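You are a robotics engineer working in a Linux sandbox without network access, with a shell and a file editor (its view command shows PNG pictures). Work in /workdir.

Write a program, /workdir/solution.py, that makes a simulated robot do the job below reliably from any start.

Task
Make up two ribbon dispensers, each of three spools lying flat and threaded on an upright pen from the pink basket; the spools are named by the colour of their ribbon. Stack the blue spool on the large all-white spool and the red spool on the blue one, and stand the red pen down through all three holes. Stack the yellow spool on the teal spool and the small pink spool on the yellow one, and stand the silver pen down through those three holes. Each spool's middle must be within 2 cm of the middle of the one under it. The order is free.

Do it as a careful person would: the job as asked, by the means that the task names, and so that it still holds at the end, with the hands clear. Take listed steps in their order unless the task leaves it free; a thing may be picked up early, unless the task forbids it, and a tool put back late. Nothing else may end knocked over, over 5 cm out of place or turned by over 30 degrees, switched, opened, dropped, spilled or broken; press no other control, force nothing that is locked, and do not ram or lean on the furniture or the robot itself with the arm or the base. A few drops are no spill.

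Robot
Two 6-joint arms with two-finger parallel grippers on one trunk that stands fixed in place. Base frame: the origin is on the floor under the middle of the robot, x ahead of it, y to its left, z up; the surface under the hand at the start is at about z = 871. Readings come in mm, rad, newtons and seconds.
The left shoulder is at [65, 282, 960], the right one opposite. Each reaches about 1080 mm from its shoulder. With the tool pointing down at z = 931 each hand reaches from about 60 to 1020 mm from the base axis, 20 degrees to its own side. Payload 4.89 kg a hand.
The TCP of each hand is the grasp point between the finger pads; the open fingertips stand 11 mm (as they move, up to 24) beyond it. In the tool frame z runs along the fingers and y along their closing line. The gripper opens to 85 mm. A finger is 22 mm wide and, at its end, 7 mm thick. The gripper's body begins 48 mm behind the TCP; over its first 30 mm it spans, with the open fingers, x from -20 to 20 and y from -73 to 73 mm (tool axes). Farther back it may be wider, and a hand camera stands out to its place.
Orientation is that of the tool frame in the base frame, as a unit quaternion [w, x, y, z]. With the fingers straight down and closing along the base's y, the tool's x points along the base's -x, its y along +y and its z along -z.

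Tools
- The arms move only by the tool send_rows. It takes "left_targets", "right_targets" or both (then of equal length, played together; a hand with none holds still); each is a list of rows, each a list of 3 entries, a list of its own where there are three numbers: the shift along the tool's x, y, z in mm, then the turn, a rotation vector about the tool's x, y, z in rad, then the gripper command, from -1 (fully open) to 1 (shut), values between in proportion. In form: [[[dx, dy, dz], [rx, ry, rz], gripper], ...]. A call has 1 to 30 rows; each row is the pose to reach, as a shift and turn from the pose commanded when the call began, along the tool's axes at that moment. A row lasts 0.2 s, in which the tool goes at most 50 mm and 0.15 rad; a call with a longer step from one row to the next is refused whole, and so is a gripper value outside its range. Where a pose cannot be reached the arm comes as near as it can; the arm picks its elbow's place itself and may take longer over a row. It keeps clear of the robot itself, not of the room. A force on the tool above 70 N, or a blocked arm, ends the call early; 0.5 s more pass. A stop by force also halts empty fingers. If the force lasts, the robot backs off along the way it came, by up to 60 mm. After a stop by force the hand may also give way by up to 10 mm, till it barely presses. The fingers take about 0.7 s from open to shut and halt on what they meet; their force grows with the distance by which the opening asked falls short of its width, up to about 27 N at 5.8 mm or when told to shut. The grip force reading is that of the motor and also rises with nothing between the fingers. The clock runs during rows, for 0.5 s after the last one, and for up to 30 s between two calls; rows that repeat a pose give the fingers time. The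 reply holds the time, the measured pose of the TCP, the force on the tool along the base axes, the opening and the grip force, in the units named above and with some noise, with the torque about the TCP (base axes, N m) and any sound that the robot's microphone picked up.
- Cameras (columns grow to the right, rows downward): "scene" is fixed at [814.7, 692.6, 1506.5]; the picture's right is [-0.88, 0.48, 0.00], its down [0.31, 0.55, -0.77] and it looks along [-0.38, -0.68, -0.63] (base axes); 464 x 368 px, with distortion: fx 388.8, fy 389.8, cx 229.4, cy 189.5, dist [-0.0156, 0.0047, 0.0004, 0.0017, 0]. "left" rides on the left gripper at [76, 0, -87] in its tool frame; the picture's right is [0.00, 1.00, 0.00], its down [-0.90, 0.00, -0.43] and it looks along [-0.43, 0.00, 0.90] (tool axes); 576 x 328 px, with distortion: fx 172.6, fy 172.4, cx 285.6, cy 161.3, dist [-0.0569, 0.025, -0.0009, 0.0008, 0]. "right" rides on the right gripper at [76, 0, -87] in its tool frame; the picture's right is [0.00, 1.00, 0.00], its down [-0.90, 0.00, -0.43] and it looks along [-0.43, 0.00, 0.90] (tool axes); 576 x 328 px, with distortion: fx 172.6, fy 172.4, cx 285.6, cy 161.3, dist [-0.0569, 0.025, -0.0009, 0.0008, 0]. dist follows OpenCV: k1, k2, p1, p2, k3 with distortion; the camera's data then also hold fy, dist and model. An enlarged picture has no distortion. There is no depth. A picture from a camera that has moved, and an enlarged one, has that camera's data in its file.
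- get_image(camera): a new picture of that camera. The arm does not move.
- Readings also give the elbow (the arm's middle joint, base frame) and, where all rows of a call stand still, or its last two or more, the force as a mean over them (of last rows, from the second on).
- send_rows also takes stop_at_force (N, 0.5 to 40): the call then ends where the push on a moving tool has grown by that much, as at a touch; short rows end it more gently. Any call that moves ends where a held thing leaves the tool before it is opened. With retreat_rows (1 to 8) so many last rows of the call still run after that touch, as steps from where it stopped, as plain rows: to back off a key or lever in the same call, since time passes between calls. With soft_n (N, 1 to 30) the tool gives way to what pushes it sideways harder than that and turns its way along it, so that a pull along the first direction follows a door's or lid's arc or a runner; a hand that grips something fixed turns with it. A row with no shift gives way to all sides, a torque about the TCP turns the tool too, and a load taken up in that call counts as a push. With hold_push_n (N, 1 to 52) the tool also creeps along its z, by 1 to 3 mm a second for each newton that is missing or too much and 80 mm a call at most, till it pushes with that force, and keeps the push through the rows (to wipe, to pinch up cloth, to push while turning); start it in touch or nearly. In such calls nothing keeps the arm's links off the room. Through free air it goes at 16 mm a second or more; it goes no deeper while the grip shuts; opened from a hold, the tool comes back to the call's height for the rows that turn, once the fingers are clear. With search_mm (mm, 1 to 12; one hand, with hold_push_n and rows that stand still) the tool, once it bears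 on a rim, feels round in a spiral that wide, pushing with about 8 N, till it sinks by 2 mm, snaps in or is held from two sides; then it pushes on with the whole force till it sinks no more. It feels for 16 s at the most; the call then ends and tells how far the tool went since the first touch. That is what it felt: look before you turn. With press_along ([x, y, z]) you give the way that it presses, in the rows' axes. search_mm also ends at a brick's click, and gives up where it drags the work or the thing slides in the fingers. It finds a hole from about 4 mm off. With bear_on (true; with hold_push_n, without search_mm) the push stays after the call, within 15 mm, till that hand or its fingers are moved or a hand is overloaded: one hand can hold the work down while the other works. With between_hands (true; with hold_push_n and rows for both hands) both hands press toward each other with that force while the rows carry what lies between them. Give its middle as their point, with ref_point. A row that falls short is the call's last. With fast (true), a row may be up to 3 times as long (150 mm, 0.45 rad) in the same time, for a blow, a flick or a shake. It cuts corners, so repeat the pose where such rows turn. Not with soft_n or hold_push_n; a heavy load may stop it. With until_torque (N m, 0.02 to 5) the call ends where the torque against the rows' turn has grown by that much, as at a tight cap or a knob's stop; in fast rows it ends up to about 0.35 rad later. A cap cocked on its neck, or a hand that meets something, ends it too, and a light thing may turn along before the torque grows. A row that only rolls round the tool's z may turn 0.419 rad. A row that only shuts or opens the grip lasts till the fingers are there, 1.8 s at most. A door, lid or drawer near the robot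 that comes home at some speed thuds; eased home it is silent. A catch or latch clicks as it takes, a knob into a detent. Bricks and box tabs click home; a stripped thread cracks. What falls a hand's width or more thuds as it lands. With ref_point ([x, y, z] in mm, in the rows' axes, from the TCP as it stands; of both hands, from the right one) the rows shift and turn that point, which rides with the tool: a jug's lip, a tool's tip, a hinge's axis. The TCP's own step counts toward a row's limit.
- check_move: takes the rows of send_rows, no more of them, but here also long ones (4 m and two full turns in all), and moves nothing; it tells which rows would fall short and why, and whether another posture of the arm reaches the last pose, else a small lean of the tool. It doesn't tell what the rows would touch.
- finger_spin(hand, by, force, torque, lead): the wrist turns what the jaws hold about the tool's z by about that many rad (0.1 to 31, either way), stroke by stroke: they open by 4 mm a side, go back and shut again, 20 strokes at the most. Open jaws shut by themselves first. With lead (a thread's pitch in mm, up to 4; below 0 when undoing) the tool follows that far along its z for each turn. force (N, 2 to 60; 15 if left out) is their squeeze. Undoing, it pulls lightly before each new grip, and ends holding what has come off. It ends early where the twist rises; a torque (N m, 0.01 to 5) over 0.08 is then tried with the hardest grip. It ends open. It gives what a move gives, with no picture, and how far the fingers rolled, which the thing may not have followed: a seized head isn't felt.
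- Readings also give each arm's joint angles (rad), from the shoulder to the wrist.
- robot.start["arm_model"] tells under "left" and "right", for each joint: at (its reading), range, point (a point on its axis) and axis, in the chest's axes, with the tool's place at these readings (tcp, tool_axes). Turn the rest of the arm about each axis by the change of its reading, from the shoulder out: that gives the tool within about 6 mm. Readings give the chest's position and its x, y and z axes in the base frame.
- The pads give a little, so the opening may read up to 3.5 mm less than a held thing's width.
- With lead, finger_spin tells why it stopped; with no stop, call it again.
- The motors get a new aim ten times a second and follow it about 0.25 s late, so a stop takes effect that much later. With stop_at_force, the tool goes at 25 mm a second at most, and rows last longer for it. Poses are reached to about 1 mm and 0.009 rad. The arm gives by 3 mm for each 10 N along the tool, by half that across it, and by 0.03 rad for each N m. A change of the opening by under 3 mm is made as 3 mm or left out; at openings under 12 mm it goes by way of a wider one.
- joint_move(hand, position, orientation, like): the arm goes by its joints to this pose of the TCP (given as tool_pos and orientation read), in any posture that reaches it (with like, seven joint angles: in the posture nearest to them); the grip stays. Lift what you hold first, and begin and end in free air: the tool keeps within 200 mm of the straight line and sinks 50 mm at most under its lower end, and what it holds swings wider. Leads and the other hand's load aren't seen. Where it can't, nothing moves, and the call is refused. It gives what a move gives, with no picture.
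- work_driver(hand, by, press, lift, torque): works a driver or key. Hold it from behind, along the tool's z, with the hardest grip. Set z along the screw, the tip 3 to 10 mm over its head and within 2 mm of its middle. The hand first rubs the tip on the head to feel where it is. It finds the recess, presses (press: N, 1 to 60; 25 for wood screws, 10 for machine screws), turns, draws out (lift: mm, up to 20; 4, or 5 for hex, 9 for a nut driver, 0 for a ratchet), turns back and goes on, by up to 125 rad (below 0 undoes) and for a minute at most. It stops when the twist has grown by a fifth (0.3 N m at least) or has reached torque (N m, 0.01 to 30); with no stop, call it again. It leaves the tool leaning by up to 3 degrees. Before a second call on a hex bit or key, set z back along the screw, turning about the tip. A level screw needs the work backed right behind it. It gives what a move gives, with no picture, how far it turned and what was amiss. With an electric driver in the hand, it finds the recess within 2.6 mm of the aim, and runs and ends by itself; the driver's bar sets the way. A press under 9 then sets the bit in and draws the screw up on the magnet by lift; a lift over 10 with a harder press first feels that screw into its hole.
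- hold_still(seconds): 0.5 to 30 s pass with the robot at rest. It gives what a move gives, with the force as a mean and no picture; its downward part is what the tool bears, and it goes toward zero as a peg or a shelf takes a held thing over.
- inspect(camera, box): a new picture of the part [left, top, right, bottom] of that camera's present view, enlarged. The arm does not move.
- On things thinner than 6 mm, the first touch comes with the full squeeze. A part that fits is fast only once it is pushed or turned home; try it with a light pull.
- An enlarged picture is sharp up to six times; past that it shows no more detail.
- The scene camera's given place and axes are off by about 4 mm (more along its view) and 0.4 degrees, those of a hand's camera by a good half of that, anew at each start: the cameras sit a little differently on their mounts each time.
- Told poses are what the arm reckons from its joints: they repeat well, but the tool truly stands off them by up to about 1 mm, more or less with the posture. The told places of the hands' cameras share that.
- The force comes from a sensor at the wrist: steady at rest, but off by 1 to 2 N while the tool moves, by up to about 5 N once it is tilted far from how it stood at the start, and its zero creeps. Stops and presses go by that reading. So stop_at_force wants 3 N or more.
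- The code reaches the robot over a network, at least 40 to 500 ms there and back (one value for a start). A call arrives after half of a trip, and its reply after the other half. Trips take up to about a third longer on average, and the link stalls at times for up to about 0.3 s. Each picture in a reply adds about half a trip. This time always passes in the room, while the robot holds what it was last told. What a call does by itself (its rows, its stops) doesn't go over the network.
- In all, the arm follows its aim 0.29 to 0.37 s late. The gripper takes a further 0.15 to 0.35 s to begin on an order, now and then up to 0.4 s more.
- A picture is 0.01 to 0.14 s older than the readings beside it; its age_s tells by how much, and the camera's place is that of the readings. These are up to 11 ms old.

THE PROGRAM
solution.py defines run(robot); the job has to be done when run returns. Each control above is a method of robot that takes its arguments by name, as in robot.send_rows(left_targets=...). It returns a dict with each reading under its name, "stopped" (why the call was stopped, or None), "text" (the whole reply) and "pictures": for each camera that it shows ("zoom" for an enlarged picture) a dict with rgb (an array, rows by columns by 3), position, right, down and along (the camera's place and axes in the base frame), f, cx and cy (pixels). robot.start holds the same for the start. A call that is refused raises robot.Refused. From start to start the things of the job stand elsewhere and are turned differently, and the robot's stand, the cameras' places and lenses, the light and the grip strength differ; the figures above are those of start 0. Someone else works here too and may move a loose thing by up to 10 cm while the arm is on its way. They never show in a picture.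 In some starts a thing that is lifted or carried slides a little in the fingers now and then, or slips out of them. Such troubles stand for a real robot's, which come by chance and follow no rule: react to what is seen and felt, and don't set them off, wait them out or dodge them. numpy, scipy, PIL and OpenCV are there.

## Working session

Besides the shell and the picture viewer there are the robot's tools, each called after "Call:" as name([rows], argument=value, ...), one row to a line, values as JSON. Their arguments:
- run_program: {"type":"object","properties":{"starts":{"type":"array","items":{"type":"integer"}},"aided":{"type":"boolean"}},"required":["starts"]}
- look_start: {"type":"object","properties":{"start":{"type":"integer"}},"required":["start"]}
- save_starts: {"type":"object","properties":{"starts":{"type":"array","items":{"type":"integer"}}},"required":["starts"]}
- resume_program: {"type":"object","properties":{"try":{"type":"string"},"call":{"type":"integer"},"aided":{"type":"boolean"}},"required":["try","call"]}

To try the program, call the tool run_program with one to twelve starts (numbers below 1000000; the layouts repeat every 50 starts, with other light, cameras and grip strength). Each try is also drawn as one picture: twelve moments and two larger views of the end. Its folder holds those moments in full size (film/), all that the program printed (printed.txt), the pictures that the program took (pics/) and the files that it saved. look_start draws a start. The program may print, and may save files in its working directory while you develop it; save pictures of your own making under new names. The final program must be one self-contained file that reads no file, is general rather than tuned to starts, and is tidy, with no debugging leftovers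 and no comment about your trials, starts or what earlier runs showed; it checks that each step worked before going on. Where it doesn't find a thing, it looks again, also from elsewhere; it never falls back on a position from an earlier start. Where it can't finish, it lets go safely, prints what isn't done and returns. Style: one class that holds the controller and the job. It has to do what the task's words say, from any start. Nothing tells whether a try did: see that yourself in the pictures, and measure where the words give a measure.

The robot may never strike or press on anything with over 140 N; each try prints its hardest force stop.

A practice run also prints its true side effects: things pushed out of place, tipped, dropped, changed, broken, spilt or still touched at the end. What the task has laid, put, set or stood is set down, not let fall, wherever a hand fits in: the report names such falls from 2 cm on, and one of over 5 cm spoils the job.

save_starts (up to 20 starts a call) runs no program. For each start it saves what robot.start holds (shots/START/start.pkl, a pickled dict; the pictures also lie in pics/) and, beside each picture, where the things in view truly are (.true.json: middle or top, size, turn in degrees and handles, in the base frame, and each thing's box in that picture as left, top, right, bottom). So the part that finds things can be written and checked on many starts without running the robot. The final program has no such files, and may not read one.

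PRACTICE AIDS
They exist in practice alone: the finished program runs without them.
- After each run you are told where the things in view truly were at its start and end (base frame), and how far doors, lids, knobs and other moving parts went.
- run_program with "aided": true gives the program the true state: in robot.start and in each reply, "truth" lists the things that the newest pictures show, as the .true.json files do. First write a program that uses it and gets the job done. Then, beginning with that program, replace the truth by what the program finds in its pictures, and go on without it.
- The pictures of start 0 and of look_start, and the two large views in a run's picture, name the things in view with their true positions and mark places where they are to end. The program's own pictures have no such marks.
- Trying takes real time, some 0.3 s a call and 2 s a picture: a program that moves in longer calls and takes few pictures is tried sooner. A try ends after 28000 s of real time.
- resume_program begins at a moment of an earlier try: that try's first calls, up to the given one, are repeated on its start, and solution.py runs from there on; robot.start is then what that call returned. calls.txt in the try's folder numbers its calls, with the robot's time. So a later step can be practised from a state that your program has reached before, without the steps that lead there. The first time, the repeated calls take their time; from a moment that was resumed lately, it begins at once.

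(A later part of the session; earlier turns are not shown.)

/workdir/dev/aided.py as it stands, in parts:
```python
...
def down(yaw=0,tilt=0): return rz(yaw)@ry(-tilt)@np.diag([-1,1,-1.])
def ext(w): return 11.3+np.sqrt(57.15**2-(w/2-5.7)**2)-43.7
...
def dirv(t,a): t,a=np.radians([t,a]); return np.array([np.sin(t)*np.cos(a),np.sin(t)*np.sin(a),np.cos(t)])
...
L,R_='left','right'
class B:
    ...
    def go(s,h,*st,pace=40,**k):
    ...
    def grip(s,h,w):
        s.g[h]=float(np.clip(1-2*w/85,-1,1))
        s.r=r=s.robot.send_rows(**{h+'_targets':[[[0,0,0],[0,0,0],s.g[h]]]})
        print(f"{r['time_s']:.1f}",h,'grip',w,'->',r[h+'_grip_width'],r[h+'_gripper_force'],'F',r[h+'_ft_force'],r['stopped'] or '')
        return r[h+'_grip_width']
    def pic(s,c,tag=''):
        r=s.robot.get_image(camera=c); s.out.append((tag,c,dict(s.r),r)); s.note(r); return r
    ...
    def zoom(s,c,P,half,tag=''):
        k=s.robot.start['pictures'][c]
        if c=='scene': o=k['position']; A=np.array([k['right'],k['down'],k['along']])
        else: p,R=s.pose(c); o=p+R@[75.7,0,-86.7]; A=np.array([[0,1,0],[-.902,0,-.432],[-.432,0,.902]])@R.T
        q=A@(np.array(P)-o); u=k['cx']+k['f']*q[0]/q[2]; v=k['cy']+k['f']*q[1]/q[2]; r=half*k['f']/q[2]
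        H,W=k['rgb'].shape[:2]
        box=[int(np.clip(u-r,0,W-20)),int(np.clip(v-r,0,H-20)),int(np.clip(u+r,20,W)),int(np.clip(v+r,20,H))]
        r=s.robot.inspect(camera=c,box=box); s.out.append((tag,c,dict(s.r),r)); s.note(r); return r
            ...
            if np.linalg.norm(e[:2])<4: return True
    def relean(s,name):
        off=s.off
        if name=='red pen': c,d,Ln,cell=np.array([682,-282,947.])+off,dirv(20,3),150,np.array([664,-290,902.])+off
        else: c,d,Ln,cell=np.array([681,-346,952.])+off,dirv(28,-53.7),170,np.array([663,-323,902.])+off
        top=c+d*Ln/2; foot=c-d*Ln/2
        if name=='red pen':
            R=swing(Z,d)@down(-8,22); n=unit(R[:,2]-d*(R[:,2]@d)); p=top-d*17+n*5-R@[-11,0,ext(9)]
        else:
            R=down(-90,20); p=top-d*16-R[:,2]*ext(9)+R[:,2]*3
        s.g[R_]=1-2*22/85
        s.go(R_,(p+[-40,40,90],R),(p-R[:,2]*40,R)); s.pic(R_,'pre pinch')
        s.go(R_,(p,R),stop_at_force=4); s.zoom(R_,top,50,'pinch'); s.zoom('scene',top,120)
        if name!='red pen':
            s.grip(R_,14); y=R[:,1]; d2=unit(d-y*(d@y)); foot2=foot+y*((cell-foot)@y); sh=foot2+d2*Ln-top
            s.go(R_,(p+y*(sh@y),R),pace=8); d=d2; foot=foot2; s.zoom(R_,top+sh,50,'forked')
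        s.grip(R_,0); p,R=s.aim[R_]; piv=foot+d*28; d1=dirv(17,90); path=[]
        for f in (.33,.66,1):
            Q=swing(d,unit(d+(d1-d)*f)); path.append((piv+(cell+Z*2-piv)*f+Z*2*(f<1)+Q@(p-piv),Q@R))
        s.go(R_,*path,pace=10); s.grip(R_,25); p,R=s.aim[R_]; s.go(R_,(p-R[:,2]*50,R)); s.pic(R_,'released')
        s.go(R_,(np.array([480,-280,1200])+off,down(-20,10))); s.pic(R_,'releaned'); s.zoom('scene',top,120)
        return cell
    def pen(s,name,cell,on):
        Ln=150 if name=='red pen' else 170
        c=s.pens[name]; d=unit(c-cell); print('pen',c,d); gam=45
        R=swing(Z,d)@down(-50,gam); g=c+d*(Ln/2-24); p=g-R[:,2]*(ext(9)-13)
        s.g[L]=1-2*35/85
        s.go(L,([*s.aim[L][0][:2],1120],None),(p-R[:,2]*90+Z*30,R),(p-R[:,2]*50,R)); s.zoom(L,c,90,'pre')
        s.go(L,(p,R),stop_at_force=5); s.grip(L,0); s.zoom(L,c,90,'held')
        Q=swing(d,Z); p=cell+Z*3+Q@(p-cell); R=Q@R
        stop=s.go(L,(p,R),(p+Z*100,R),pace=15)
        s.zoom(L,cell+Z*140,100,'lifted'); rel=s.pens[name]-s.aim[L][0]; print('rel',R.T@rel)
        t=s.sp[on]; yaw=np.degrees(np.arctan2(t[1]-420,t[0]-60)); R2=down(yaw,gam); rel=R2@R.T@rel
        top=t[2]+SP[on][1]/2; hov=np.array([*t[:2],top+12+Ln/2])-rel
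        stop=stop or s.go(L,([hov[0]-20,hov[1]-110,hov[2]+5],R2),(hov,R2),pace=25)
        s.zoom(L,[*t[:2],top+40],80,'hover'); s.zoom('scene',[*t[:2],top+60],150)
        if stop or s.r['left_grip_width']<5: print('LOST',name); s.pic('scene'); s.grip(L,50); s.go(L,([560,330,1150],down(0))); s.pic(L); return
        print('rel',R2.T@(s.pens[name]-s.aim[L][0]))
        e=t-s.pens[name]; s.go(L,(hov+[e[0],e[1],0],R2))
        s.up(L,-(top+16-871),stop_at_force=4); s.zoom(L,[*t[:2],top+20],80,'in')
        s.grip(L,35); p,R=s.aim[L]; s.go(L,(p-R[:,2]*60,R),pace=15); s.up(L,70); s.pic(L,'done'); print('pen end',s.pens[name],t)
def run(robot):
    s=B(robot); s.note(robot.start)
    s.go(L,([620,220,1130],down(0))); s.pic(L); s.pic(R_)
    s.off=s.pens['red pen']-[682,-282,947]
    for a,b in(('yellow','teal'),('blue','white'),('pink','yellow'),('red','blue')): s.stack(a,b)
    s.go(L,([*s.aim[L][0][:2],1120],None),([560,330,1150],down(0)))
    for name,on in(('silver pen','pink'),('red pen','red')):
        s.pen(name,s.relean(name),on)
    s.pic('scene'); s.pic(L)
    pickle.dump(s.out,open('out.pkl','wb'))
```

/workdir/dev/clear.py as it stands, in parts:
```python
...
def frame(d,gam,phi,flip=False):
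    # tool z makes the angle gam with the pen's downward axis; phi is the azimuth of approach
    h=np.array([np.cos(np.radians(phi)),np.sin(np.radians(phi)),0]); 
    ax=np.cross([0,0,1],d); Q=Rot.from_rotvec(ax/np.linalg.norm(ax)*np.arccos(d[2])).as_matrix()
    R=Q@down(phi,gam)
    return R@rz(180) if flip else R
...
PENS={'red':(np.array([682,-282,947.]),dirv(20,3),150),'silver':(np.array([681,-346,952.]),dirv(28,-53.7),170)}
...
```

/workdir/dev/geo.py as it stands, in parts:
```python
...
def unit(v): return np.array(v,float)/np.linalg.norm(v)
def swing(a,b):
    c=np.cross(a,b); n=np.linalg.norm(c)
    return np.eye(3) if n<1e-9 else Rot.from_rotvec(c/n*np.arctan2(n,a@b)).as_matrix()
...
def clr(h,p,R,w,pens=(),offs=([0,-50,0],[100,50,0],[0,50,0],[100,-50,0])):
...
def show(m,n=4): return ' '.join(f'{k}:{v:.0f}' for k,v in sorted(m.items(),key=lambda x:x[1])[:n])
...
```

```bash
cd /workdir; cat > dev/opt1.py <<'E'
from geo import *
c,d,L=PENS['silver']; top=c+d*L/2; foot=c-d*L/2
offs=([0,-50,0],[100,50,0],[0,50,0],[100,-50,0])
rows=[]
for flip in (0,1):
 for gam in (0,8,16,24,32,40,48,56):
  for phi in range(-180,180,15):
    R=frame(d,gam,phi,flip)
    p=top-d*15-R[:,2]*(ext(9)-(0 if gam<30 else 3))
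    m=clr('right',p,R,20,[PENS['red']],offs)
    if min(m.values())>-6: print(flip,gam,phi,'z',R[:,2],'y',R[:,1],show(m),flush=True)
E
cd dev; time python3 opt1.py
```

```text
0 16 -105 z [-0.35  0.11 -0.93] y [ 0.91 -0.19 -0.37] hand-bag:-5 arm-bag:-1 hand-pile:3 reach:9
0 24 -75 z [-0.17 -0.01 -0.98] y [ 0.94  0.29 -0.17] hand-bag:-6 hand-jar:2 hand-pile:4 pad-pile:15
0 32 -90 z [-0.27 -0.17 -0.95] y [ 0.96  0.06 -0.28] hand-bag:-5 hand-jar:-4 hand-pile:13 arm-bag:15
0 32 -75 z [-0.13 -0.14 -0.98] y [ 0.94  0.29 -0.17] hand-bag:-4 hand-jar:-2 hand-pile:9 pad-pile:14
0 40 -75 z [-0.09 -0.27 -0.96] y [ 0.94  0.29 -0.17] hand-jar:-6 hand-bag:-4 hand-pile:15 pad-pile:15
1 16 -105 z [-0.35  0.11 -0.93] y [-0.91  0.19  0.37] hand-bag:-5 arm-bag:-1 hand-pile:-1 reach:9
1 24 -75 z [-0.17 -0.01 -0.98] y [-0.94 -0.29  0.17] hand-bag:-6 hand-jar:2 hand-pile:4 pad-pile:15
1 32 -90 z [-0.27 -0.17 -0.95] y [-0.96 -0.06  0.28] hand-bag:-5 hand-jar:-4 hand-pile:14 arm-bag:15
1 32 -75 z [-0.13 -0.14 -0.98] y [-0.94 -0.29  0.17] hand-bag:-4 hand-jar:-2 hand-pile:9 pad-pile:14
1 40 -75 z [-0.09 -0.27 -0.96] y [-0.94 -0.29  0.17] hand-jar:-6 hand-bag:-4 hand-pile:15 pad-pile:15
real	0m11.783s
user	0m10.588s
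sys	0m1.383s
```

```bash
cd /workdir; python3 tmp/tab2.py > tmp/tab.txt; grep -E '^[0-9]+ ' tmp/tab.txt | sed 's/\] \[.*//' | awk '{$1="";print}' | tr -d '[' | sort | uniq -c; tail -22 tmp/tab.txt | cut -c1-250
```

```text
      2   0. -50. 0.
      2   0. 50. 0.
      1   50. -50. 0.
      4  0. 0. 0.
      6  100. 0. 0.
      4  100. 50. 0.
      8  50. 0. 0.
      3  50. 50. 0.
       [(47, 'red', 'yel'), (55, 'pink', 'red'), (56, 'white', 'yel'), (62, 'teal', 'white')]
29 [50.  0.  0.] [([731.0, -346.0, 952.0], 28, -98.0), ([732.0, -282.0, 947.0], 20, -91.0)]
       blue[786 320] pink[592 105] red[564 305] teal[820 160] white[709 202] yel[690 300]
       [(25, 'blue', 'yel'), (31, 'white', 'yel'), (45, 'teal', 'white'), (53, 'red', 'yel')]
('glue stick cap', (29.0, 29.0, 16.0)) [((572, -280, 967), -90.0)]
('glue stick', (27.0, 27.0, 88.0)) [((572, -280, 915), -90.0)]
('pattern packet', (200.0, 150.0, 5.0)) [((610, -492, 1111), -76.0)]
('bag of foam balls', (276.0, 150.0, 98.0)) [((600, -513, 1162), -90.0)]
('lipstick case', (70.0, 28.0, 22.0)) [((578, -193, 882), -96.0)]
('button jar lid', (132.0, 132.0, 16.0)) [((788, -285, 1050), -90.0)]
('magazine', (190.0, 250.0, 6.0)) [((591, -517, 1105), -88.0)]
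('magazine', (205.0, 260.0, 7.0)) [((591, -519, 1099), -94.0)]
('key', (68.0, 22.0, 11.0)) [((611, 2, 876), -70.0), ((629, 52, 876), -50.0), ((723, 58, 876), 10.0)]
('magazine', (215.0, 260.0, 8.0)) [((591, -527, 1091), -94.0)]
('wristwatch', (100.0, 34.0, 12.0)) [((548, -139, 877), -82.0)]
('clasp box', (70.0, 50.0, 18.0)) [((686, -80, 928), -75.0), ((687, -80, 928), -75.0)]
('pin box', (80.0, 55.0, 22.0)) [((685, -78, 908), -40.0), ((684, -78, 908), -40.0)]
('wired bead ring', (60.0, 53.0, 16.0)) [((576, -35, 877), -90.0)]
('wired bead ring', (54.0, 47.0, 16.0)) [((669, 101, 877), -70.0)]
('magazine', (210.0, 260.0, 6.0)) [((595, -507, 1048), -94.0)]
('pink pen basket', (105.0, 75.0, 58.0)) [((645, -290, 900), -92.0)]
('card tin', (125.0, 95.0, 26.0)) [((669, -78, 884), -128.0), ((668, -78, 884), -128.0)]
```

```bash
cd /workdir; cat > dev/opt2.py <<'E'
from geo import *
offs=([100,-50,0],)
for name in('red','silver'):
 c,d,L=PENS[name]; top=c+d*L/2; rows=[]
 for s in (20,35,50,65,80):
  for gam in (55,65,75,85,95):
   for phi in ((-10,-20,-30,-40) if name=='red' else (-30,-40,-45,-50,-55,-60)):
    R=frame(d,gam,phi); depth=6
    n=unit(R[:,2]-d*(R[:,2]@d))
    p=top-d*s+n*depth-R@[-11 if gam<90 else 11,0,ext(9)]
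    m=clr('left',p,R,20,[PENS['silver']] if name=='red' else [],offs)
    re=m.pop('reach')
    if min(m.values())>1 and re>-25: print(name,s,gam,phi,'reach %.0f'%re,show(m),flush=True)
E
cd dev; time python3 opt2.py
```

```text
red 50 55 -10 reach -23 pad-jar:5 hand-glue:24 pad-basket:27 hand-jar:30
red 50 55 -20 reach -2 pad-jar:2 pad-basket:27 hand-jar:27 hand-glue:32
red 50 65 -10 reach -1 pad-jar:5 hand-glue:7 pad-basket:25 hand-jar:35
red 50 65 -20 reach 21 pad-jar:2 hand-glue:18 pad-basket:24 hand-jar:31
red 50 75 -20 reach 34 pad-jar:2 hand-glue:12 pad-basket:21 hand-basket:34
red 50 85 -20 reach 36 pad-jar:2 hand-glue:8 pad-basket:20 hand-basket:25
red 65 55 -10 reach -17 pad-jar:10 pad-basket:13 hand-glue:16 hand-jar:30
red 65 55 -20 reach 3 pad-jar:7 pad-basket:12 hand-glue:25 hand-jar:27
red 65 55 -30 reach 18 pad-jar:5 pad-basket:11 hand-jar:20 hand-basket:35
red 65 55 -40 reach 26 pad-jar:3 pad-basket:11 hand-jar:12 hand-glue:33
red 65 65 -10 reach 4 hand-glue:2 pad-jar:10 pad-basket:11 hand-basket:31
red 65 65 -20 reach 26 pad-jar:7 pad-basket:10 hand-glue:15 hand-basket:29
red 65 65 -30 reach 41 pad-jar:5 pad-basket:9 hand-glue:23 hand-jar:26
red 65 65 -40 reach 50 pad-jar:3 pad-basket:8 hand-jar:19 hand-glue:21
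red 65 75 -20 reach 38 pad-basket:7 pad-jar:7 hand-glue:11 hand-basket:20
red 65 75 -30 reach 54 pad-jar:5 pad-basket:6 hand-glue:9 hand-basket:18
red 65 75 -40 reach 62 pad-jar:3 pad-basket:6 hand-glue:8 hand-basket:16
silver 20 85 -45 reach -22 hand-glue:3 pad-pile:14 hand-jar:15 pad-jar:16
silver 20 85 -50 reach -21 hand-jar:10 hand-glue:13 pad-pile:15 pad-jar:15
silver 20 85 -55 reach -22 hand-jar:5 pad-jar:15 pad-pile:16 hand-glue:23
silver 20 95 -45 reach -23 hand-glue:3 pad-pile:11 hand-jar:15 hand-pile:17
silver 20 95 -50 reach -22 hand-jar:11 pad-pile:12 hand-glue:13 hand-pile:22
silver 20 95 -55 reach -23 hand-jar:7 pad-pile:13 pad-jar:22 hand-glue:23
silver 35 85 -45 reach -13 hand-glue:3 pad-pile:9 pad-jar:12 hand-jar:13
silver 35 85 -50 reach -12 hand-jar:8 pad-pile:10 pad-jar:12 hand-glue:13
silver 35 85 -55 reach -13 hand-jar:3 pad-pile:11 pad-jar:11 hand-glue:23
silver 35 95 -45 reach -15 hand-glue:3 pad-pile:12 hand-jar:13 pad-jar:17
silver 35 95 -50 reach -14 hand-jar:8 pad-pile:13 hand-glue:14 pad-jar:17
silver 35 95 -55 reach -15 hand-jar:4 pad-pile:14 pad-jar:17 hand-glue:23
silver 50 75 -45 reach -24 hand-glue:4 pad-pile:6 pad-jar:12 hand-jar:13
silver 50 75 -50 reach -23 pad-pile:7 hand-jar:9 pad-jar:12 hand-glue:15
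silver 50 75 -55 reach -24 hand-jar:4 pad-pile:8 pad-jar:11 hand-glue:25
silver 50 85 -45 reach -5 hand-glue:3 pad-pile:4 pad-jar:12 hand-jar:12
silver 50 85 -50 reach -4 pad-pile:5 hand-jar:7 pad-jar:12 hand-glue:13
silver 50 85 -55 reach -5 hand-jar:2 pad-pile:6 pad-jar:11 hand-basket:17
silver 50 95 -45 reach -7 hand-glue:3 hand-jar:11 hand-basket:11 pad-jar:13
silver 50 95 -50 reach -6 hand-jar:6 hand-basket:11 pad-jar:12 hand-glue:14
silver 50 95 -55 reach -7 hand-jar:1 hand-basket:11 pad-jar:12 pad-pile:15
silver 65 75 -45 reach -15 hand-glue:4 pad-pile:4 hand-jar:11 pad-jar:12
silver 65 75 -50 reach -14 pad-pile:5 hand-jar:7 pad-jar:12 hand-glue:14
silver 65 75 -55 reach -15 hand-jar:2 pad-pile:6 pad-jar:12 pad-basket:24
silver 65 85 -45 reach 3 hand-glue:4 pad-pile:4 hand-jar:11 hand-basket:11
silver 65 85 -50 reach 4 pad-pile:5 hand-jar:6 hand-basket:7 pad-jar:12
silver 65 85 -55 reach 3 hand-jar:2 pad-pile:6 hand-basket:7 pad-jar:12
silver 80 75 -45 reach -7 hand-glue:3 pad-basket:9 hand-jar:9 pad-pile:9
silver 80 75 -50 reach -6 hand-jar:5 pad-basket:9 pad-pile:11 pad-jar:13
silver 80 85 -45 reach 11 hand-glue:5 pad-basket:8 pad-pile:10 hand-jar:10
silver 80 85 -50 reach 12 hand-jar:6 hand-basket:6 pad-basket:8 pad-pile:11
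silver 80 85 -55 reach 11 hand-jar:1 hand-basket:6 pad-basket:8 pad-pile:11
real	0m9.243s
user	0m7.535s
sys	0m1.791s
```

```bash
cd /workdir; cat > dev/opt3.py <<'E'
from geo import *
from scipy.optimize import minimize
c,d,L=PENS['silver']; top=c+d*L/2; foot=c-d*L/2; cell=np.array([663,-323,902.])
offs=([0,-50,0],[100,50,0],[0,50,0],[100,-50,0])
def ev(x,w,verbose=False):
    yaw,tilt,roll=x; R=down(yaw,tilt)@Rot.from_euler('x',roll,degrees=True).as_matrix()
    # pen top 13 mm inside the pads; the finger on the +x side 6 mm off the pen
    y=R[:,1]*np.sign(R[0,1]); g=top-d*14
    far=max(0,(top-g)@y)
    p=g+y*(far+4.5+5-w/2)-R[:,2]*(ext(w)-2)
    m1=clr('right',p,R,w,[PENS['red']],offs); m2=clr('right',p,R,9,[PENS['red']],offs)
    m={k:min(m1[k],m2[k]) for k in m1}; m['reach']+=10
    mis=np.degrees(np.arcsin(d@y)); sweep=(g-p)@y
    if verbose: print(w,np.round(x),'p',p,'z',R[:,2],'y',y,'mis %.0f sweep %.0f'%(mis,sweep),show(m,5),flush=True)
    return -min(m.values())
for w in (20,35,50,65):
    for x0 in ((-90,25,0),(-60,25,0),(-110,30,10),(-20,20,0),(-90,50,0)):
        r=minimize(ev,x0,args=(w,),method='Nelder-Mead',options=dict(initial_simplex=np.vstack([x0,x0+np.eye(3)*10]),maxfev=120,xatol=.5,fatol=.1))
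        ev(r.x,w,True)
E
cd dev; time python3 opt3.py
```

```text
20 [-104.   13.    3.] p [ 706.81 -369.26 1036.21] z [-0.1  -0.21 -0.97] y [ 0.97 -0.25 -0.04] mis 19 sweep -4 pad-pile:11 hand-bag:11 hand-jar:11 hand-pile:12 arm-bag:19
20 [-49.   8.   8.] p [ 700.76 -368.87 1036.62] z [-0.02 -0.19 -0.98] y [ 0.76  0.64 -0.14] mis -9 sweep 1 hand-bag:-5 hand-pile:1 hand-jar:3 arm-bag:5 pad-pile:11
20 [-105.   13.    2.] p [ 706.93 -369.31 1036.2 ] z [-0.1  -0.21 -0.97] y [ 0.96 -0.26 -0.04] mis 19 sweep -4 pad-pile:11 hand-bag:11 hand-pile:12 hand-jar:12 arm-bag:19
20 [-38.  41.  -4.] p [ 687.93 -365.66 1031.46] z [ 0.56 -0.34 -0.75] y [0.58 0.82 0.06] mis -6 sweep 1 arm-pile:-2 arm-bag:-2 hand-bag:-2 hand-pile:0 pad-pile:10
20 [-60.  69. -12.] p [ 686.49 -357.69 1022.66] z [ 0.63 -0.68 -0.36] y [0.75 0.66 0.07] mis 2 sweep 0 hand-pen0:10 hand-glue:11 arm-pile:11 hand-jar:12 pad-pile:14
35 [-104.   13.    7.] p [ 700.24 -367.75 1035.74] z [-0.17 -0.19 -0.97] y [ 0.96 -0.26 -0.12] mis 15 sweep 4 pad-pile:10 hand-bag:11 hand-jar:11 hand-pile:11 arm-bag:22
35 [-65.  23.   8.] p [ 692.64 -367.15 1035.03] z [ 0.04 -0.4  -0.91] y [ 0.92  0.37 -0.12] mis 1 sweep 8 hand-jar:-3 hand-bag:-3 arm-bag:-3 pad-pile:12 hand-pile:15
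35 [-104.   13.    7.] p [ 700.24 -367.74 1035.74] z [-0.18 -0.19 -0.97] y [ 0.96 -0.26 -0.12] mis 15 sweep 4 pad-pile:10 hand-jar:11 hand-bag:11 hand-pile:11 arm-bag:22
35 [-30.  42.   3.] p [ 684.9  -371.5  1030.86] z [ 0.54 -0.38 -0.75] y [ 0.54  0.84 -0.04] mis -12 sweep 8 hand-pile:-3 arm-pile:-3 arm-bag:-3 hand-bag:-3 pad-pile:1
35 [-66.  65. -11.] p [ 683.98 -360.87 1023.08] z [ 0.53 -0.74 -0.42] y [0.83 0.55 0.08] mis 5 sweep 7 hand-jar:7 pad-pile:7 hand-pen0:10 arm-bag:13 arm-pile:17
50 [-103.   13.   13.] p [ 693.61 -366.26 1035.74] z [-0.27 -0.16 -0.95] y [ 0.94 -0.27 -0.22] mis 10 sweep 13 pad-pile:10 hand-bag:10 hand-jar:10 hand-pile:11 arm-bag:23
50 [-67.  23.   8.] p [ 686.08 -370.05 1033.97] z [ 0.03 -0.41 -0.91] y [ 0.94  0.33 -0.12] mis 1 sweep 15 hand-bag:-3 hand-jar:-3 arm-bag:-3 pad-pile:9 hand-pile:14
50 [-103.   13.   15.] p [ 693.95 -366.25 1036.08] z [-0.3  -0.15 -0.94] y [ 0.93 -0.28 -0.25] mis 8 sweep 14 hand-jar:10 hand-bag:10 pad-pile:10 hand-pile:10 arm-bag:19
50 [-34.  42.   4.] p [ 681.63 -377.1  1029.58] z [ 0.52 -0.43 -0.74] y [ 0.6   0.8  -0.05] mis -10 sweep 15 hand-pile:-6 arm-bag:-6 pad-pile:-6 arm-pile:-4 hand-bag:-3
50 [-65.  65.  -5.] p [ 679.57 -365.04 1022.29] z [ 0.46 -0.78 -0.43] y [0.87 0.49 0.04] mis 5 sweep 14 pad-pile:4 hand-jar:4 arm-bag:4 hand-pen0:9 hand-pile:19
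65 [-104.   14.   16.] p [ 686.57 -363.88 1035.06] z [-0.33 -0.16 -0.93] y [ 0.91 -0.3  -0.27] mis 8 sweep 21 hand-jar:10 pad-pile:10 hand-pile:11 hand-bag:11 arm-bag:18
65 [-71.  23.   7.] p [ 679.43 -372.76 1031.57] z [ 0.01 -0.4  -0.92] y [ 0.95  0.28 -0.11] mis 4 sweep 22 hand-bag:-3 hand-jar:-3 arm-bag:-3 pad-pile:7 hand-pile:12
65 [-104.   14.   16.] p [ 686.45 -364.12 1035.09] z [-0.32 -0.15 -0.93] y [ 0.92 -0.3  -0.27] mis 8 sweep 21 pad-pile:10 hand-jar:10 hand-pile:10 hand-bag:10 arm-bag:19
65 [-17.  41.  19.] p [ 681.82 -384.74 1031.4 ] z [ 0.51 -0.48 -0.71] y [ 0.47  0.85 -0.24] mis -24 sweep 23 pad-pile:-11 arm-pile:-11 arm-bag:-10 hand-bag:-8 hand-pile:-7
65 [-86.  63. -20.] p [ 676.59 -367.18 1018.33] z [ 0.4  -0.82 -0.42] y [0.92 0.37 0.15] mis 15 sweep 19 hand-jar:2 pad-pile:2 arm-bag:3 hand-pen0:15 pad-jar:17
real	0m57.710s
user	0m50.270s
sys	0m6.665s
```

```bash
cd /workdir; cat > dev/opt4.py <<'E'
from geo import *
from scipy.optimize import minimize
c,d,L=PENS['red']; top=c+d*L/2; foot=c-d*L/2
offs=([0,-50,0],[100,50,0],[0,50,0],[100,-50,0])
def ev(x,h,verbose=False):
    phi,gam,s=x; R=frame(d,gam,phi); n=unit(R[:,2]-d*(R[:,2]@d))
    p=top-d*s+n*6-R@[-11 if gam<90 else 11,0,ext(9)]
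    m=clr(h,p,R,22,[],offs); m['s']=s-8
    if verbose: print(h,np.round(x),'p',p,'z',R[:,2],show(m,6),flush=True)
    return -min(m.values())
for h in ('right','left'):
    for x0 in ((-8,22,17),(-30,70,20),(-30,70,60),(-10,30,60),(-30,90,40),(0,10,20)):
        r=minimize(ev,x0,args=(h,),method='Nelder-Mead',options=dict(initial_simplex=np.vstack([x0,x0+np.eye(3)*10]),maxfev=150,xatol=.5,fatol=.1))
        ev(r.x,h,True)
ev((-8,22,17),'right',True)
E
cd dev; time python3 opt4.py
```

```text
right [ 0. 21. 17.] p [ 695.72 -280.67 1023.31] z [ 0.03 -0.02 -1.  ] pad-jar:2 hand-jar:8 s:9 arm-bag:11 hand-bag:35 hand-pile:67
right [-15.  71.  11.] p [ 684.02 -275.53 1011.  ] z [ 0.75 -0.25 -0.61] pad-jar:-2 arm-pile:-2 s:3 hand-glue:14 arm-bag:17 hand-jar:39
right [-20.  72.  65.] p [ 666.12 -274.68  959.9 ] z [ 0.74 -0.34 -0.59] pad-jar:7 pad-basket:7 arm-pile:8 hand-glue:14 hand-basket:22 hand-jar:36
right [13. 49. 42.] p [ 678.05 -285.75  992.08] z [ 0.46  0.16 -0.87] pad-jar:2 arm-pile:2 arm-bag:3 hand-bag:10 hand-jar:24 s:34
right [-24.  90.  71.] p [ 671.26 -274.06  966.83] z [ 0.86 -0.41 -0.3 ] hand-glue:2 pad-jar:2 arm-pile:5 hand-basket:20 pad-basket:21 hand-jar:37
right [ 0. 25. 16.] p [ 694.59 -280.65 1023.5 ] z [ 0.09 -0.02 -1.  ] pad-jar:2 arm-bag:4 s:8 hand-jar:10 hand-bag:35 hand-pile:67
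left [-15.  62.  67.] p [ 666.67 -276.42  963.43] z [ 0.64 -0.24 -0.73] hand-glue:9 pad-jar:9 pad-basket:10 reach:10 hand-basket:32 hand-jar:33
left [-10.  72.  18.] p [ 681.33 -277.3  1004.57] z [ 0.77 -0.18 -0.61] pad-jar:-0 reach:-0 hand-glue:6 s:10 hand-jar:39 pad-basket:54
left [-15.  61.  67.] p [ 666.65 -276.36  963.3 ] z [ 0.63 -0.24 -0.73] pad-jar:9 pad-basket:9 hand-glue:10 reach:10 hand-basket:32 hand-jar:32
left [-15.  62.  67.] p [ 666.64 -276.44  963.35] z [ 0.64 -0.24 -0.73] hand-glue:9 pad-jar:9 pad-basket:9 reach:10 hand-basket:32 hand-jar:33
left [-20.  99.  50.] p [ 675.23 -274.54  983.05] z [ 0.93 -0.34 -0.16] pad-jar:-1 hand-glue:-1 reach:18 hand-basket:18 pad-basket:40 hand-jar:42
left [-40.  77.  67.] p [ 668.37 -268.81  954.79] z [ 0.62 -0.63 -0.46] pad-jar:3 hand-glue:4 pad-basket:4 hand-basket:12 hand-jar:26 hand-tin:40
right [-8 22 17] p [ 695.71 -278.73 1023.4 ] z [ 0.03 -0.07 -1.  ] pad-jar:0 hand-jar:8 s:9 arm-bag:9 hand-bag:40 pad-basket:69
real	0m25.168s
user	0m20.068s
sys	0m5.148s
```

```bash
cd /workdir; cat > dev/opt5.py <<'E'
from geo import *
def rx(a): return Rot.from_euler('x',a,degrees=True).as_matrix()
c,d,L=PENS['silver']; top=c+d*L/2; foot=c-d*L/2; cell=np.array([663,-323,902.])
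R=down(-103,13)@rx(13); w=50; y=R[:,1]; g=top-d*14
p=g+y*(max(0,(top-g)@y)+9.5-w/2)-R[:,2]*(ext(w)-2)
print(p,y)
for b in (0,20,40,70): print('back',b,show(clr('right',p-R[:,2]*b,R,w,[PENS['red']])))
for b in (20,40,70): print('up',b,show(clr('right',p+Z*b,R,w,[PENS['red']])))
g2=g-y*((g-p)@y); g2[1]+=3; d2=unit(g2-cell); print('after',np.degrees(np.arccos(d2[2])),np.degrees(np.arctan2(d2[1],d2[0])),'mis',np.degrees(np.arcsin(d2@y)))
for lift in (5,15):
 for az in (90,110,130):
  d1=dirv(17,az); print('lift',lift,'az',az)
  for f in np.linspace(0,1,9):
    Q=swing(d2,unit(d2+(d1-d2)*f)); pp=cell+Q@(p-cell)+Z*lift*min(1,f*8,(1-f)*4)
    print('   ',round(f,2),show(clr('right',pp,Q@R,9,[PENS['red']])))
c,d,L=PENS['red']; top=c+d*L/2; cell=np.array([664,-290,902.])
R=frame(d,62,-15); n=unit(R[:,2]-d*(R[:,2]@d)); p=top-d*66+n*7-R@[-11,0,ext(9)]
for b in (0,20,40,70): print('back',b,show(clr('left',p-R[:,2]*b,R,22,[PENS['silver']])))
for az in (90,110,130):
  d1=dirv(17,az); print('az',az)
  for f in np.linspace(0,1,5):
    Q=swing(d,unit(d+(d1-d)*f)); pp=cell+Q@(p-cell)+Z*3
    print('   ',round(f,2),show(clr('left',pp,Q@R,9,[PENS['silver']])))
E
cd dev; time python3 opt5.py
```

```text
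[ 693.54 -366.22 1035.7 ] [ 0.94 -0.27 -0.22]
back 0 hand-jar:10 pad-pile:10 hand-bag:10 hand-pile:11
back 20 hand-jar:10 hand-bag:11 pad-pile:19 hand-pile:22
back 40 reach:9 hand-bag:11 hand-jar:20 pad-pile:21
back 70 reach:-13 arm-bag:12 hand-bag:17 pad-bag:19
up 20 hand-bag:6 hand-jar:15 pad-pile:15 hand-pile:20
up 40 hand-bag:2 pad-pile:14 pad-bag:17 reach:18
up 70 hand-bag:1 reach:4 pad-bag:5 pad-pile:25
after 23.49411831667676 -59.61475223722001 mis 4.615200752047057
lift 5 az 90
    0.0 hand-bag:10 hand-jar:11 hand-pile:12 pad-pile:15
    0.12 hand-jar:7 hand-bag:8 hand-pile:24 pad-pile:27
    0.25 hand-jar:4 hand-bag:14 pad-jar:28 arm-bag:30
    0.38 hand-jar:1 pad-jar:25 arm-bag:28 hand-bag:32
    0.5 hand-jar:2 pad-jar:24 arm-bag:25 hand-pen0:39
    0.62 hand-jar:1 pad-jar:26 arm-bag:26 pad-pen0:34
    0.75 hand-jar:4 pad-pen0:28 pad-jar:29 hand-pen0:31
    0.88 hand-jar:7 pad-pen0:22 hand-pen0:29 pad-jar:30
    1.0 hand-jar:13 pad-pen0:20 hand-pen0:30 pad-jar:30
lift 5 az 110
    0.0 hand-bag:10 hand-jar:11 hand-pile:12 pad-pile:15
    0.12 hand-bag:5 hand-jar:9 hand-pile:24 pad-pile:27
    0.25 hand-jar:7 hand-bag:11 pad-jar:32 arm-bag:34
    0.38 hand-jar:7 hand-bag:27 pad-jar:31 arm-bag:34
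    0.5 hand-jar:8 arm-bag:28 pad-jar:32 hand-pen0:43
    0.62 hand-jar:11 arm-bag:29 pad-jar:36 hand-pen0:39
    0.75 hand-jar:16 pad-pen0:36 hand-pen0:36 arm-bag:37
    0.88 hand-jar:21 pad-pen0:33 hand-pen0:34 pad-jar:41
    1.0 hand-jar:28 pad-pen0:33 hand-pen0:35 pad-jar:43
lift 5 az 130
    0.0 hand-bag:10 hand-jar:11 hand-pile:12 pad-pile:15
    0.12 hand-bag:2 hand-jar:11 hand-pile:23 pad-pile:26
    0.25 hand-bag:7 hand-jar:11 hand-pile:36 pad-jar:36
    0.38 hand-jar:14 hand-bag:20 arm-bag:34 pad-jar:37
    0.5 hand-jar:17 arm-bag:27 hand-bag:35 pad-jar:40
    0.62 hand-jar:22 arm-bag:23 pad-jar:45 hand-pen0:45
    0.75 arm-bag:26 hand-jar:27 hand-pen0:43 pad-pen0:46
    0.88 arm-bag:33 hand-jar:33 hand-pen0:42 pad-pen0:45
    1.0 hand-jar:41 hand-pen0:43 arm-bag:45 pad-pen0:46
lift 15 az 90
    0.0 hand-bag:10 hand-jar:11 hand-pile:12 pad-pile:15
    0.12 hand-bag:8 hand-jar:12 pad-pile:28 hand-pile:28
    0.25 hand-jar:9 hand-bag:14 pad-jar:29 arm-bag:35
    0.38 hand-jar:8 pad-jar:26 hand-bag:32 arm-bag:34
    0.5 hand-jar:8 pad-jar:26 arm-bag:31 reach:42
    0.62 hand-jar:8 pad-jar:27 arm-bag:32 pad-pen0:39
    0.75 hand-jar:9 pad-jar:29 pad-pen0:33 arm-bag:37
    0.88 hand-jar:9 pad-pen0:25 pad-jar:32 hand-pen0:34
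    1.0 hand-jar:13 pad-pen0:20 hand-pen0:30 pad-jar:30
lift 15 az 110
    0.0 hand-bag:10 hand-jar:11 hand-pile:12 pad-pile:15
    0.12 hand-bag:5 hand-jar:14 pad-pile:28 hand-pile:28
    0.25 hand-bag:11 hand-jar:13 pad-jar:33 pad-pile:37
    0.38 hand-jar:13 hand-bag:27 pad-jar:32 arm-bag:41
    0.5 hand-jar:15 pad-jar:34 arm-bag:38 hand-bag:43
    0.62 hand-jar:17 pad-jar:37 arm-bag:38 pad-pen0:45
    0.75 hand-jar:21 pad-pen0:41 pad-jar:41 arm-bag:43
    0.88 hand-jar:23 pad-pen0:35 hand-pen0:38 pad-jar:43
    1.0 hand-jar:28 pad-pen0:33 hand-pen0:35 pad-jar:43
lift 15 az 130
    0.0 hand-bag:10 hand-jar:11 hand-pile:12 pad-pile:15
    0.12 hand-bag:2 hand-jar:16 pad-pile:27 hand-pile:28
    0.25 hand-bag:7 hand-jar:17 pad-pile:35 pad-jar:37
    0.38 hand-jar:19 hand-bag:20 pad-jar:39 arm-bag:44
    0.5 hand-jar:23 hand-bag:35 arm-bag:37 pad-jar:42
    0.62 hand-jar:27 arm-bag:32 pad-jar:46 hand-bag:50
    0.75 hand-jar:33 arm-bag:34 pad-pen0:50 pad-jar:52
    0.88 hand-jar:35 arm-bag:36 hand-pen0:46 pad-pen0:47
    1.0 hand-jar:41 hand-pen0:43 arm-bag:45 pad-pen0:46
back 0 pad-jar:8 hand-glue:9 reach:10 pad-basket:10
back 20 reach:19 pad-jar:21 pad-basket:24 hand-glue:27
back 40 reach:28 hand-glue:32 pad-jar:34 pad-basket:39
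back 70 pad-glue:40 reach:42 hand-glue:43 pad-jar:59
az 90
    0.0 pad-jar:8 reach:9 hand-glue:10 pad-basket:13
    0.25 hand-glue:11 pad-basket:13 pad-jar:14 reach:27
    0.5 pad-basket:12 hand-glue:14 pad-jar:19 hand-basket:25
    0.75 hand-glue:5 pad-basket:10 hand-basket:19 pad-jar:25
    1.0 hand-glue:-2 pad-basket:8 hand-basket:13 pad-jar:31
az 110
    0.0 pad-jar:8 reach:9 hand-glue:10 pad-basket:13
    0.25 hand-glue:11 pad-basket:13 pad-jar:15 reach:29
    0.5 hand-glue:9 pad-basket:12 pad-jar:22 hand-basket:24
    0.75 hand-glue:-2 pad-basket:10 hand-basket:17 pad-jar:29
    1.0 hand-glue:-10 pad-basket:8 hand-basket:10 pad-glue:35
az 130
    0.0 pad-jar:8 reach:9 hand-glue:10 pad-basket:13
    0.25 hand-glue:12 pad-basket:14 pad-jar:16 hand-basket:30
    0.5 hand-glue:5 pad-basket:13 hand-basket:24 pad-jar:24
    0.75 hand-glue:-7 pad-basket:11 hand-basket:16 pad-jar:32
    1.0 hand-glue:-12 hand-basket:8 pad-basket:9 pad-glue:30
real	0m4.743s
user	0m4.067s
sys	0m0.600s
```

```bash
cd /workdir; python3 - <<'E'
s=open('dev/aided.py').read()
a=s.index('    def relean'); b=s.index('    def pen(s')
s=s[:a]+'''    def relean(s,name):
        off=s.off
        if name=='red pen': c,d,Ln,cell=np.array([682,-282,947.])+off,dirv(20,3),150,np.array([664,-290,902.])+off
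        else: c,d,Ln,cell=np.array([681,-346,952.])+off,dirv(28,-53.7),170,np.array([663,-323,902.])+off
        s.look_pens(cell)
        if np.linalg.norm(s.pens[name]-c)>4: print('PEN MOVED',name,s.pens[name],c); return cell
        top=c+d*Ln/2
        if name=='red pen':
            w=22; R=swing(Z,d)@down(-2,21); n=unit(R[:,2]-d*(R[:,2]@d)); p=top-d*17+n*5-R@[-11,0,ext(9)]
        else:
            w=50; R=down(-103,13)@rx(13); y=R[:,1]; g=top-d*14; p=g+y*(max(0,(top-g)@y)+9.5-w/2)-R[:,2]*(ext(w)-2)
        s.g[R_]=1-2*w/85
        s.go(R_,(p+[-20,70,70],R),(p-R[:,2]*40,R)); s.zoom(R_,top,70,'pre pinch')
        s.go(R_,(p,R),stop_at_force=4); s.zoom(R_,top,50,'pinch'); s.zoom('scene',top,150)
        if name!='red pen':
            g2=g-y*((g-p)@y); g2[1]+=3; d=unit(g2-cell)
        s.grip(R_,0); s.zoom(R_,top,50,'pinched'); p,R=s.aim[R_]; d1=dirv(17,100); path=[]
        for f in (.12,.25,.5,.75,1):
            Q=swing(d,unit(d+(d1-d)*f)); path.append((cell+Z*(2+12*min(1,f*8,(1-f)*4))+Q@(p-cell),Q@R))
        s.go(R_,*path,pace=10); s.grip(R_,25); p,R=s.aim[R_]; s.go(R_,(p-R[:,2]*40,R)); s.pic(R_,'released')
        s.look_pens(cell)
        s.go(R_,(np.array([430,-290,1230])+off*[1,1,0],down(-10,10))); s.zoom('scene',top,150)
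        return cell
    def view(s,h,P,az,el,dist):
        a=dirv(90+el,az); R=down(az,90-el-25.6); return np.array(P)-a*dist-R@[75.7,0,-86.7],R
    def look_pens(s,cell):
        P=np.array([670,-305,960])+s.off
        for az,el in ((-35,58),(-85,58)):
            s.go(R_,s.view(R_,P,az,el,290)); s.zoom(R_,P,130,'pens')
'''+s[b:]
s=s.replace('gam=45','gam=55')
s=s.replace("s.go(L,([620,220,1130],down(0))); s.pic(L); s.pic(R_)","""s.pic(R_)
    for p,yaw,t in (([690,230,1100],0,0),([700,150,1080],-70,0),([700,300,1080],70,0)): s.go(L,(p,down(yaw,t))); s.pic(L,'survey'); s.zoom(L,[700,220,890],200,'survey')""")
s=s.replace("    s.pic('scene'); s.pic(L)\n    pickle.dump(s.out,open('out.pkl','wb'))","    s.pic('scene'); s.pic(L)")
s=s.replace("def run(robot):\n    s=B(robot);","def run(robot):\n    s=B(robot)\n    try: job(s,robot)\n    finally: pickle.dump(s.out,open('out.pkl','wb'))\ndef job(s,robot):\n    pass;")
open('dev/aided.py','w').write(s)
E
cp dev/aided.py solution.py; python3 -c "import solution"; tail -18 solution.py
```

```text
        print('rel',R2.T@(s.pens[name]-s.aim[L][0]))
        e=t-s.pens[name]; s.go(L,(hov+[e[0],e[1],0],R2))
        s.up(L,-(top+16-871),stop_at_force=4); s.zoom(L,[*t[:2],top+20],80,'in')
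        s.grip(L,35); p,R=s.aim[L]; s.go(L,(p-R[:,2]*60,R),pace=15); s.up(L,70); s.pic(L,'done'); print('pen end',s.pens[name],t)
def run(robot):
    s=B(robot)
    try: job(s,robot)
    finally: pickle.dump(s.out,open('out.pkl','wb'))
def job(s,robot):
    pass; s.note(robot.start)
    s.pic(R_)
    for p,yaw,t in (([690,230,1100],0,0),([700,150,1080],-70,0),([700,300,1080],70,0)): s.go(L,(p,down(yaw,t))); s.pic(L,'survey'); s.zoom(L,[700,220,890],200,'survey')
    s.off=s.pens['red pen']-[682,-282,947]
    for a,b in(('yellow','teal'),('blue','white'),('pink','yellow'),('red','blue')): s.stack(a,b)
    s.go(L,([*s.aim[L][0][:2],1120],None),([560,330,1150],down(0)))
    for name,on in(('silver pen','pink'),('red pen','red')):
        s.pen(name,s.relean(name),on)
    s.pic('scene'); s.pic(L)
```

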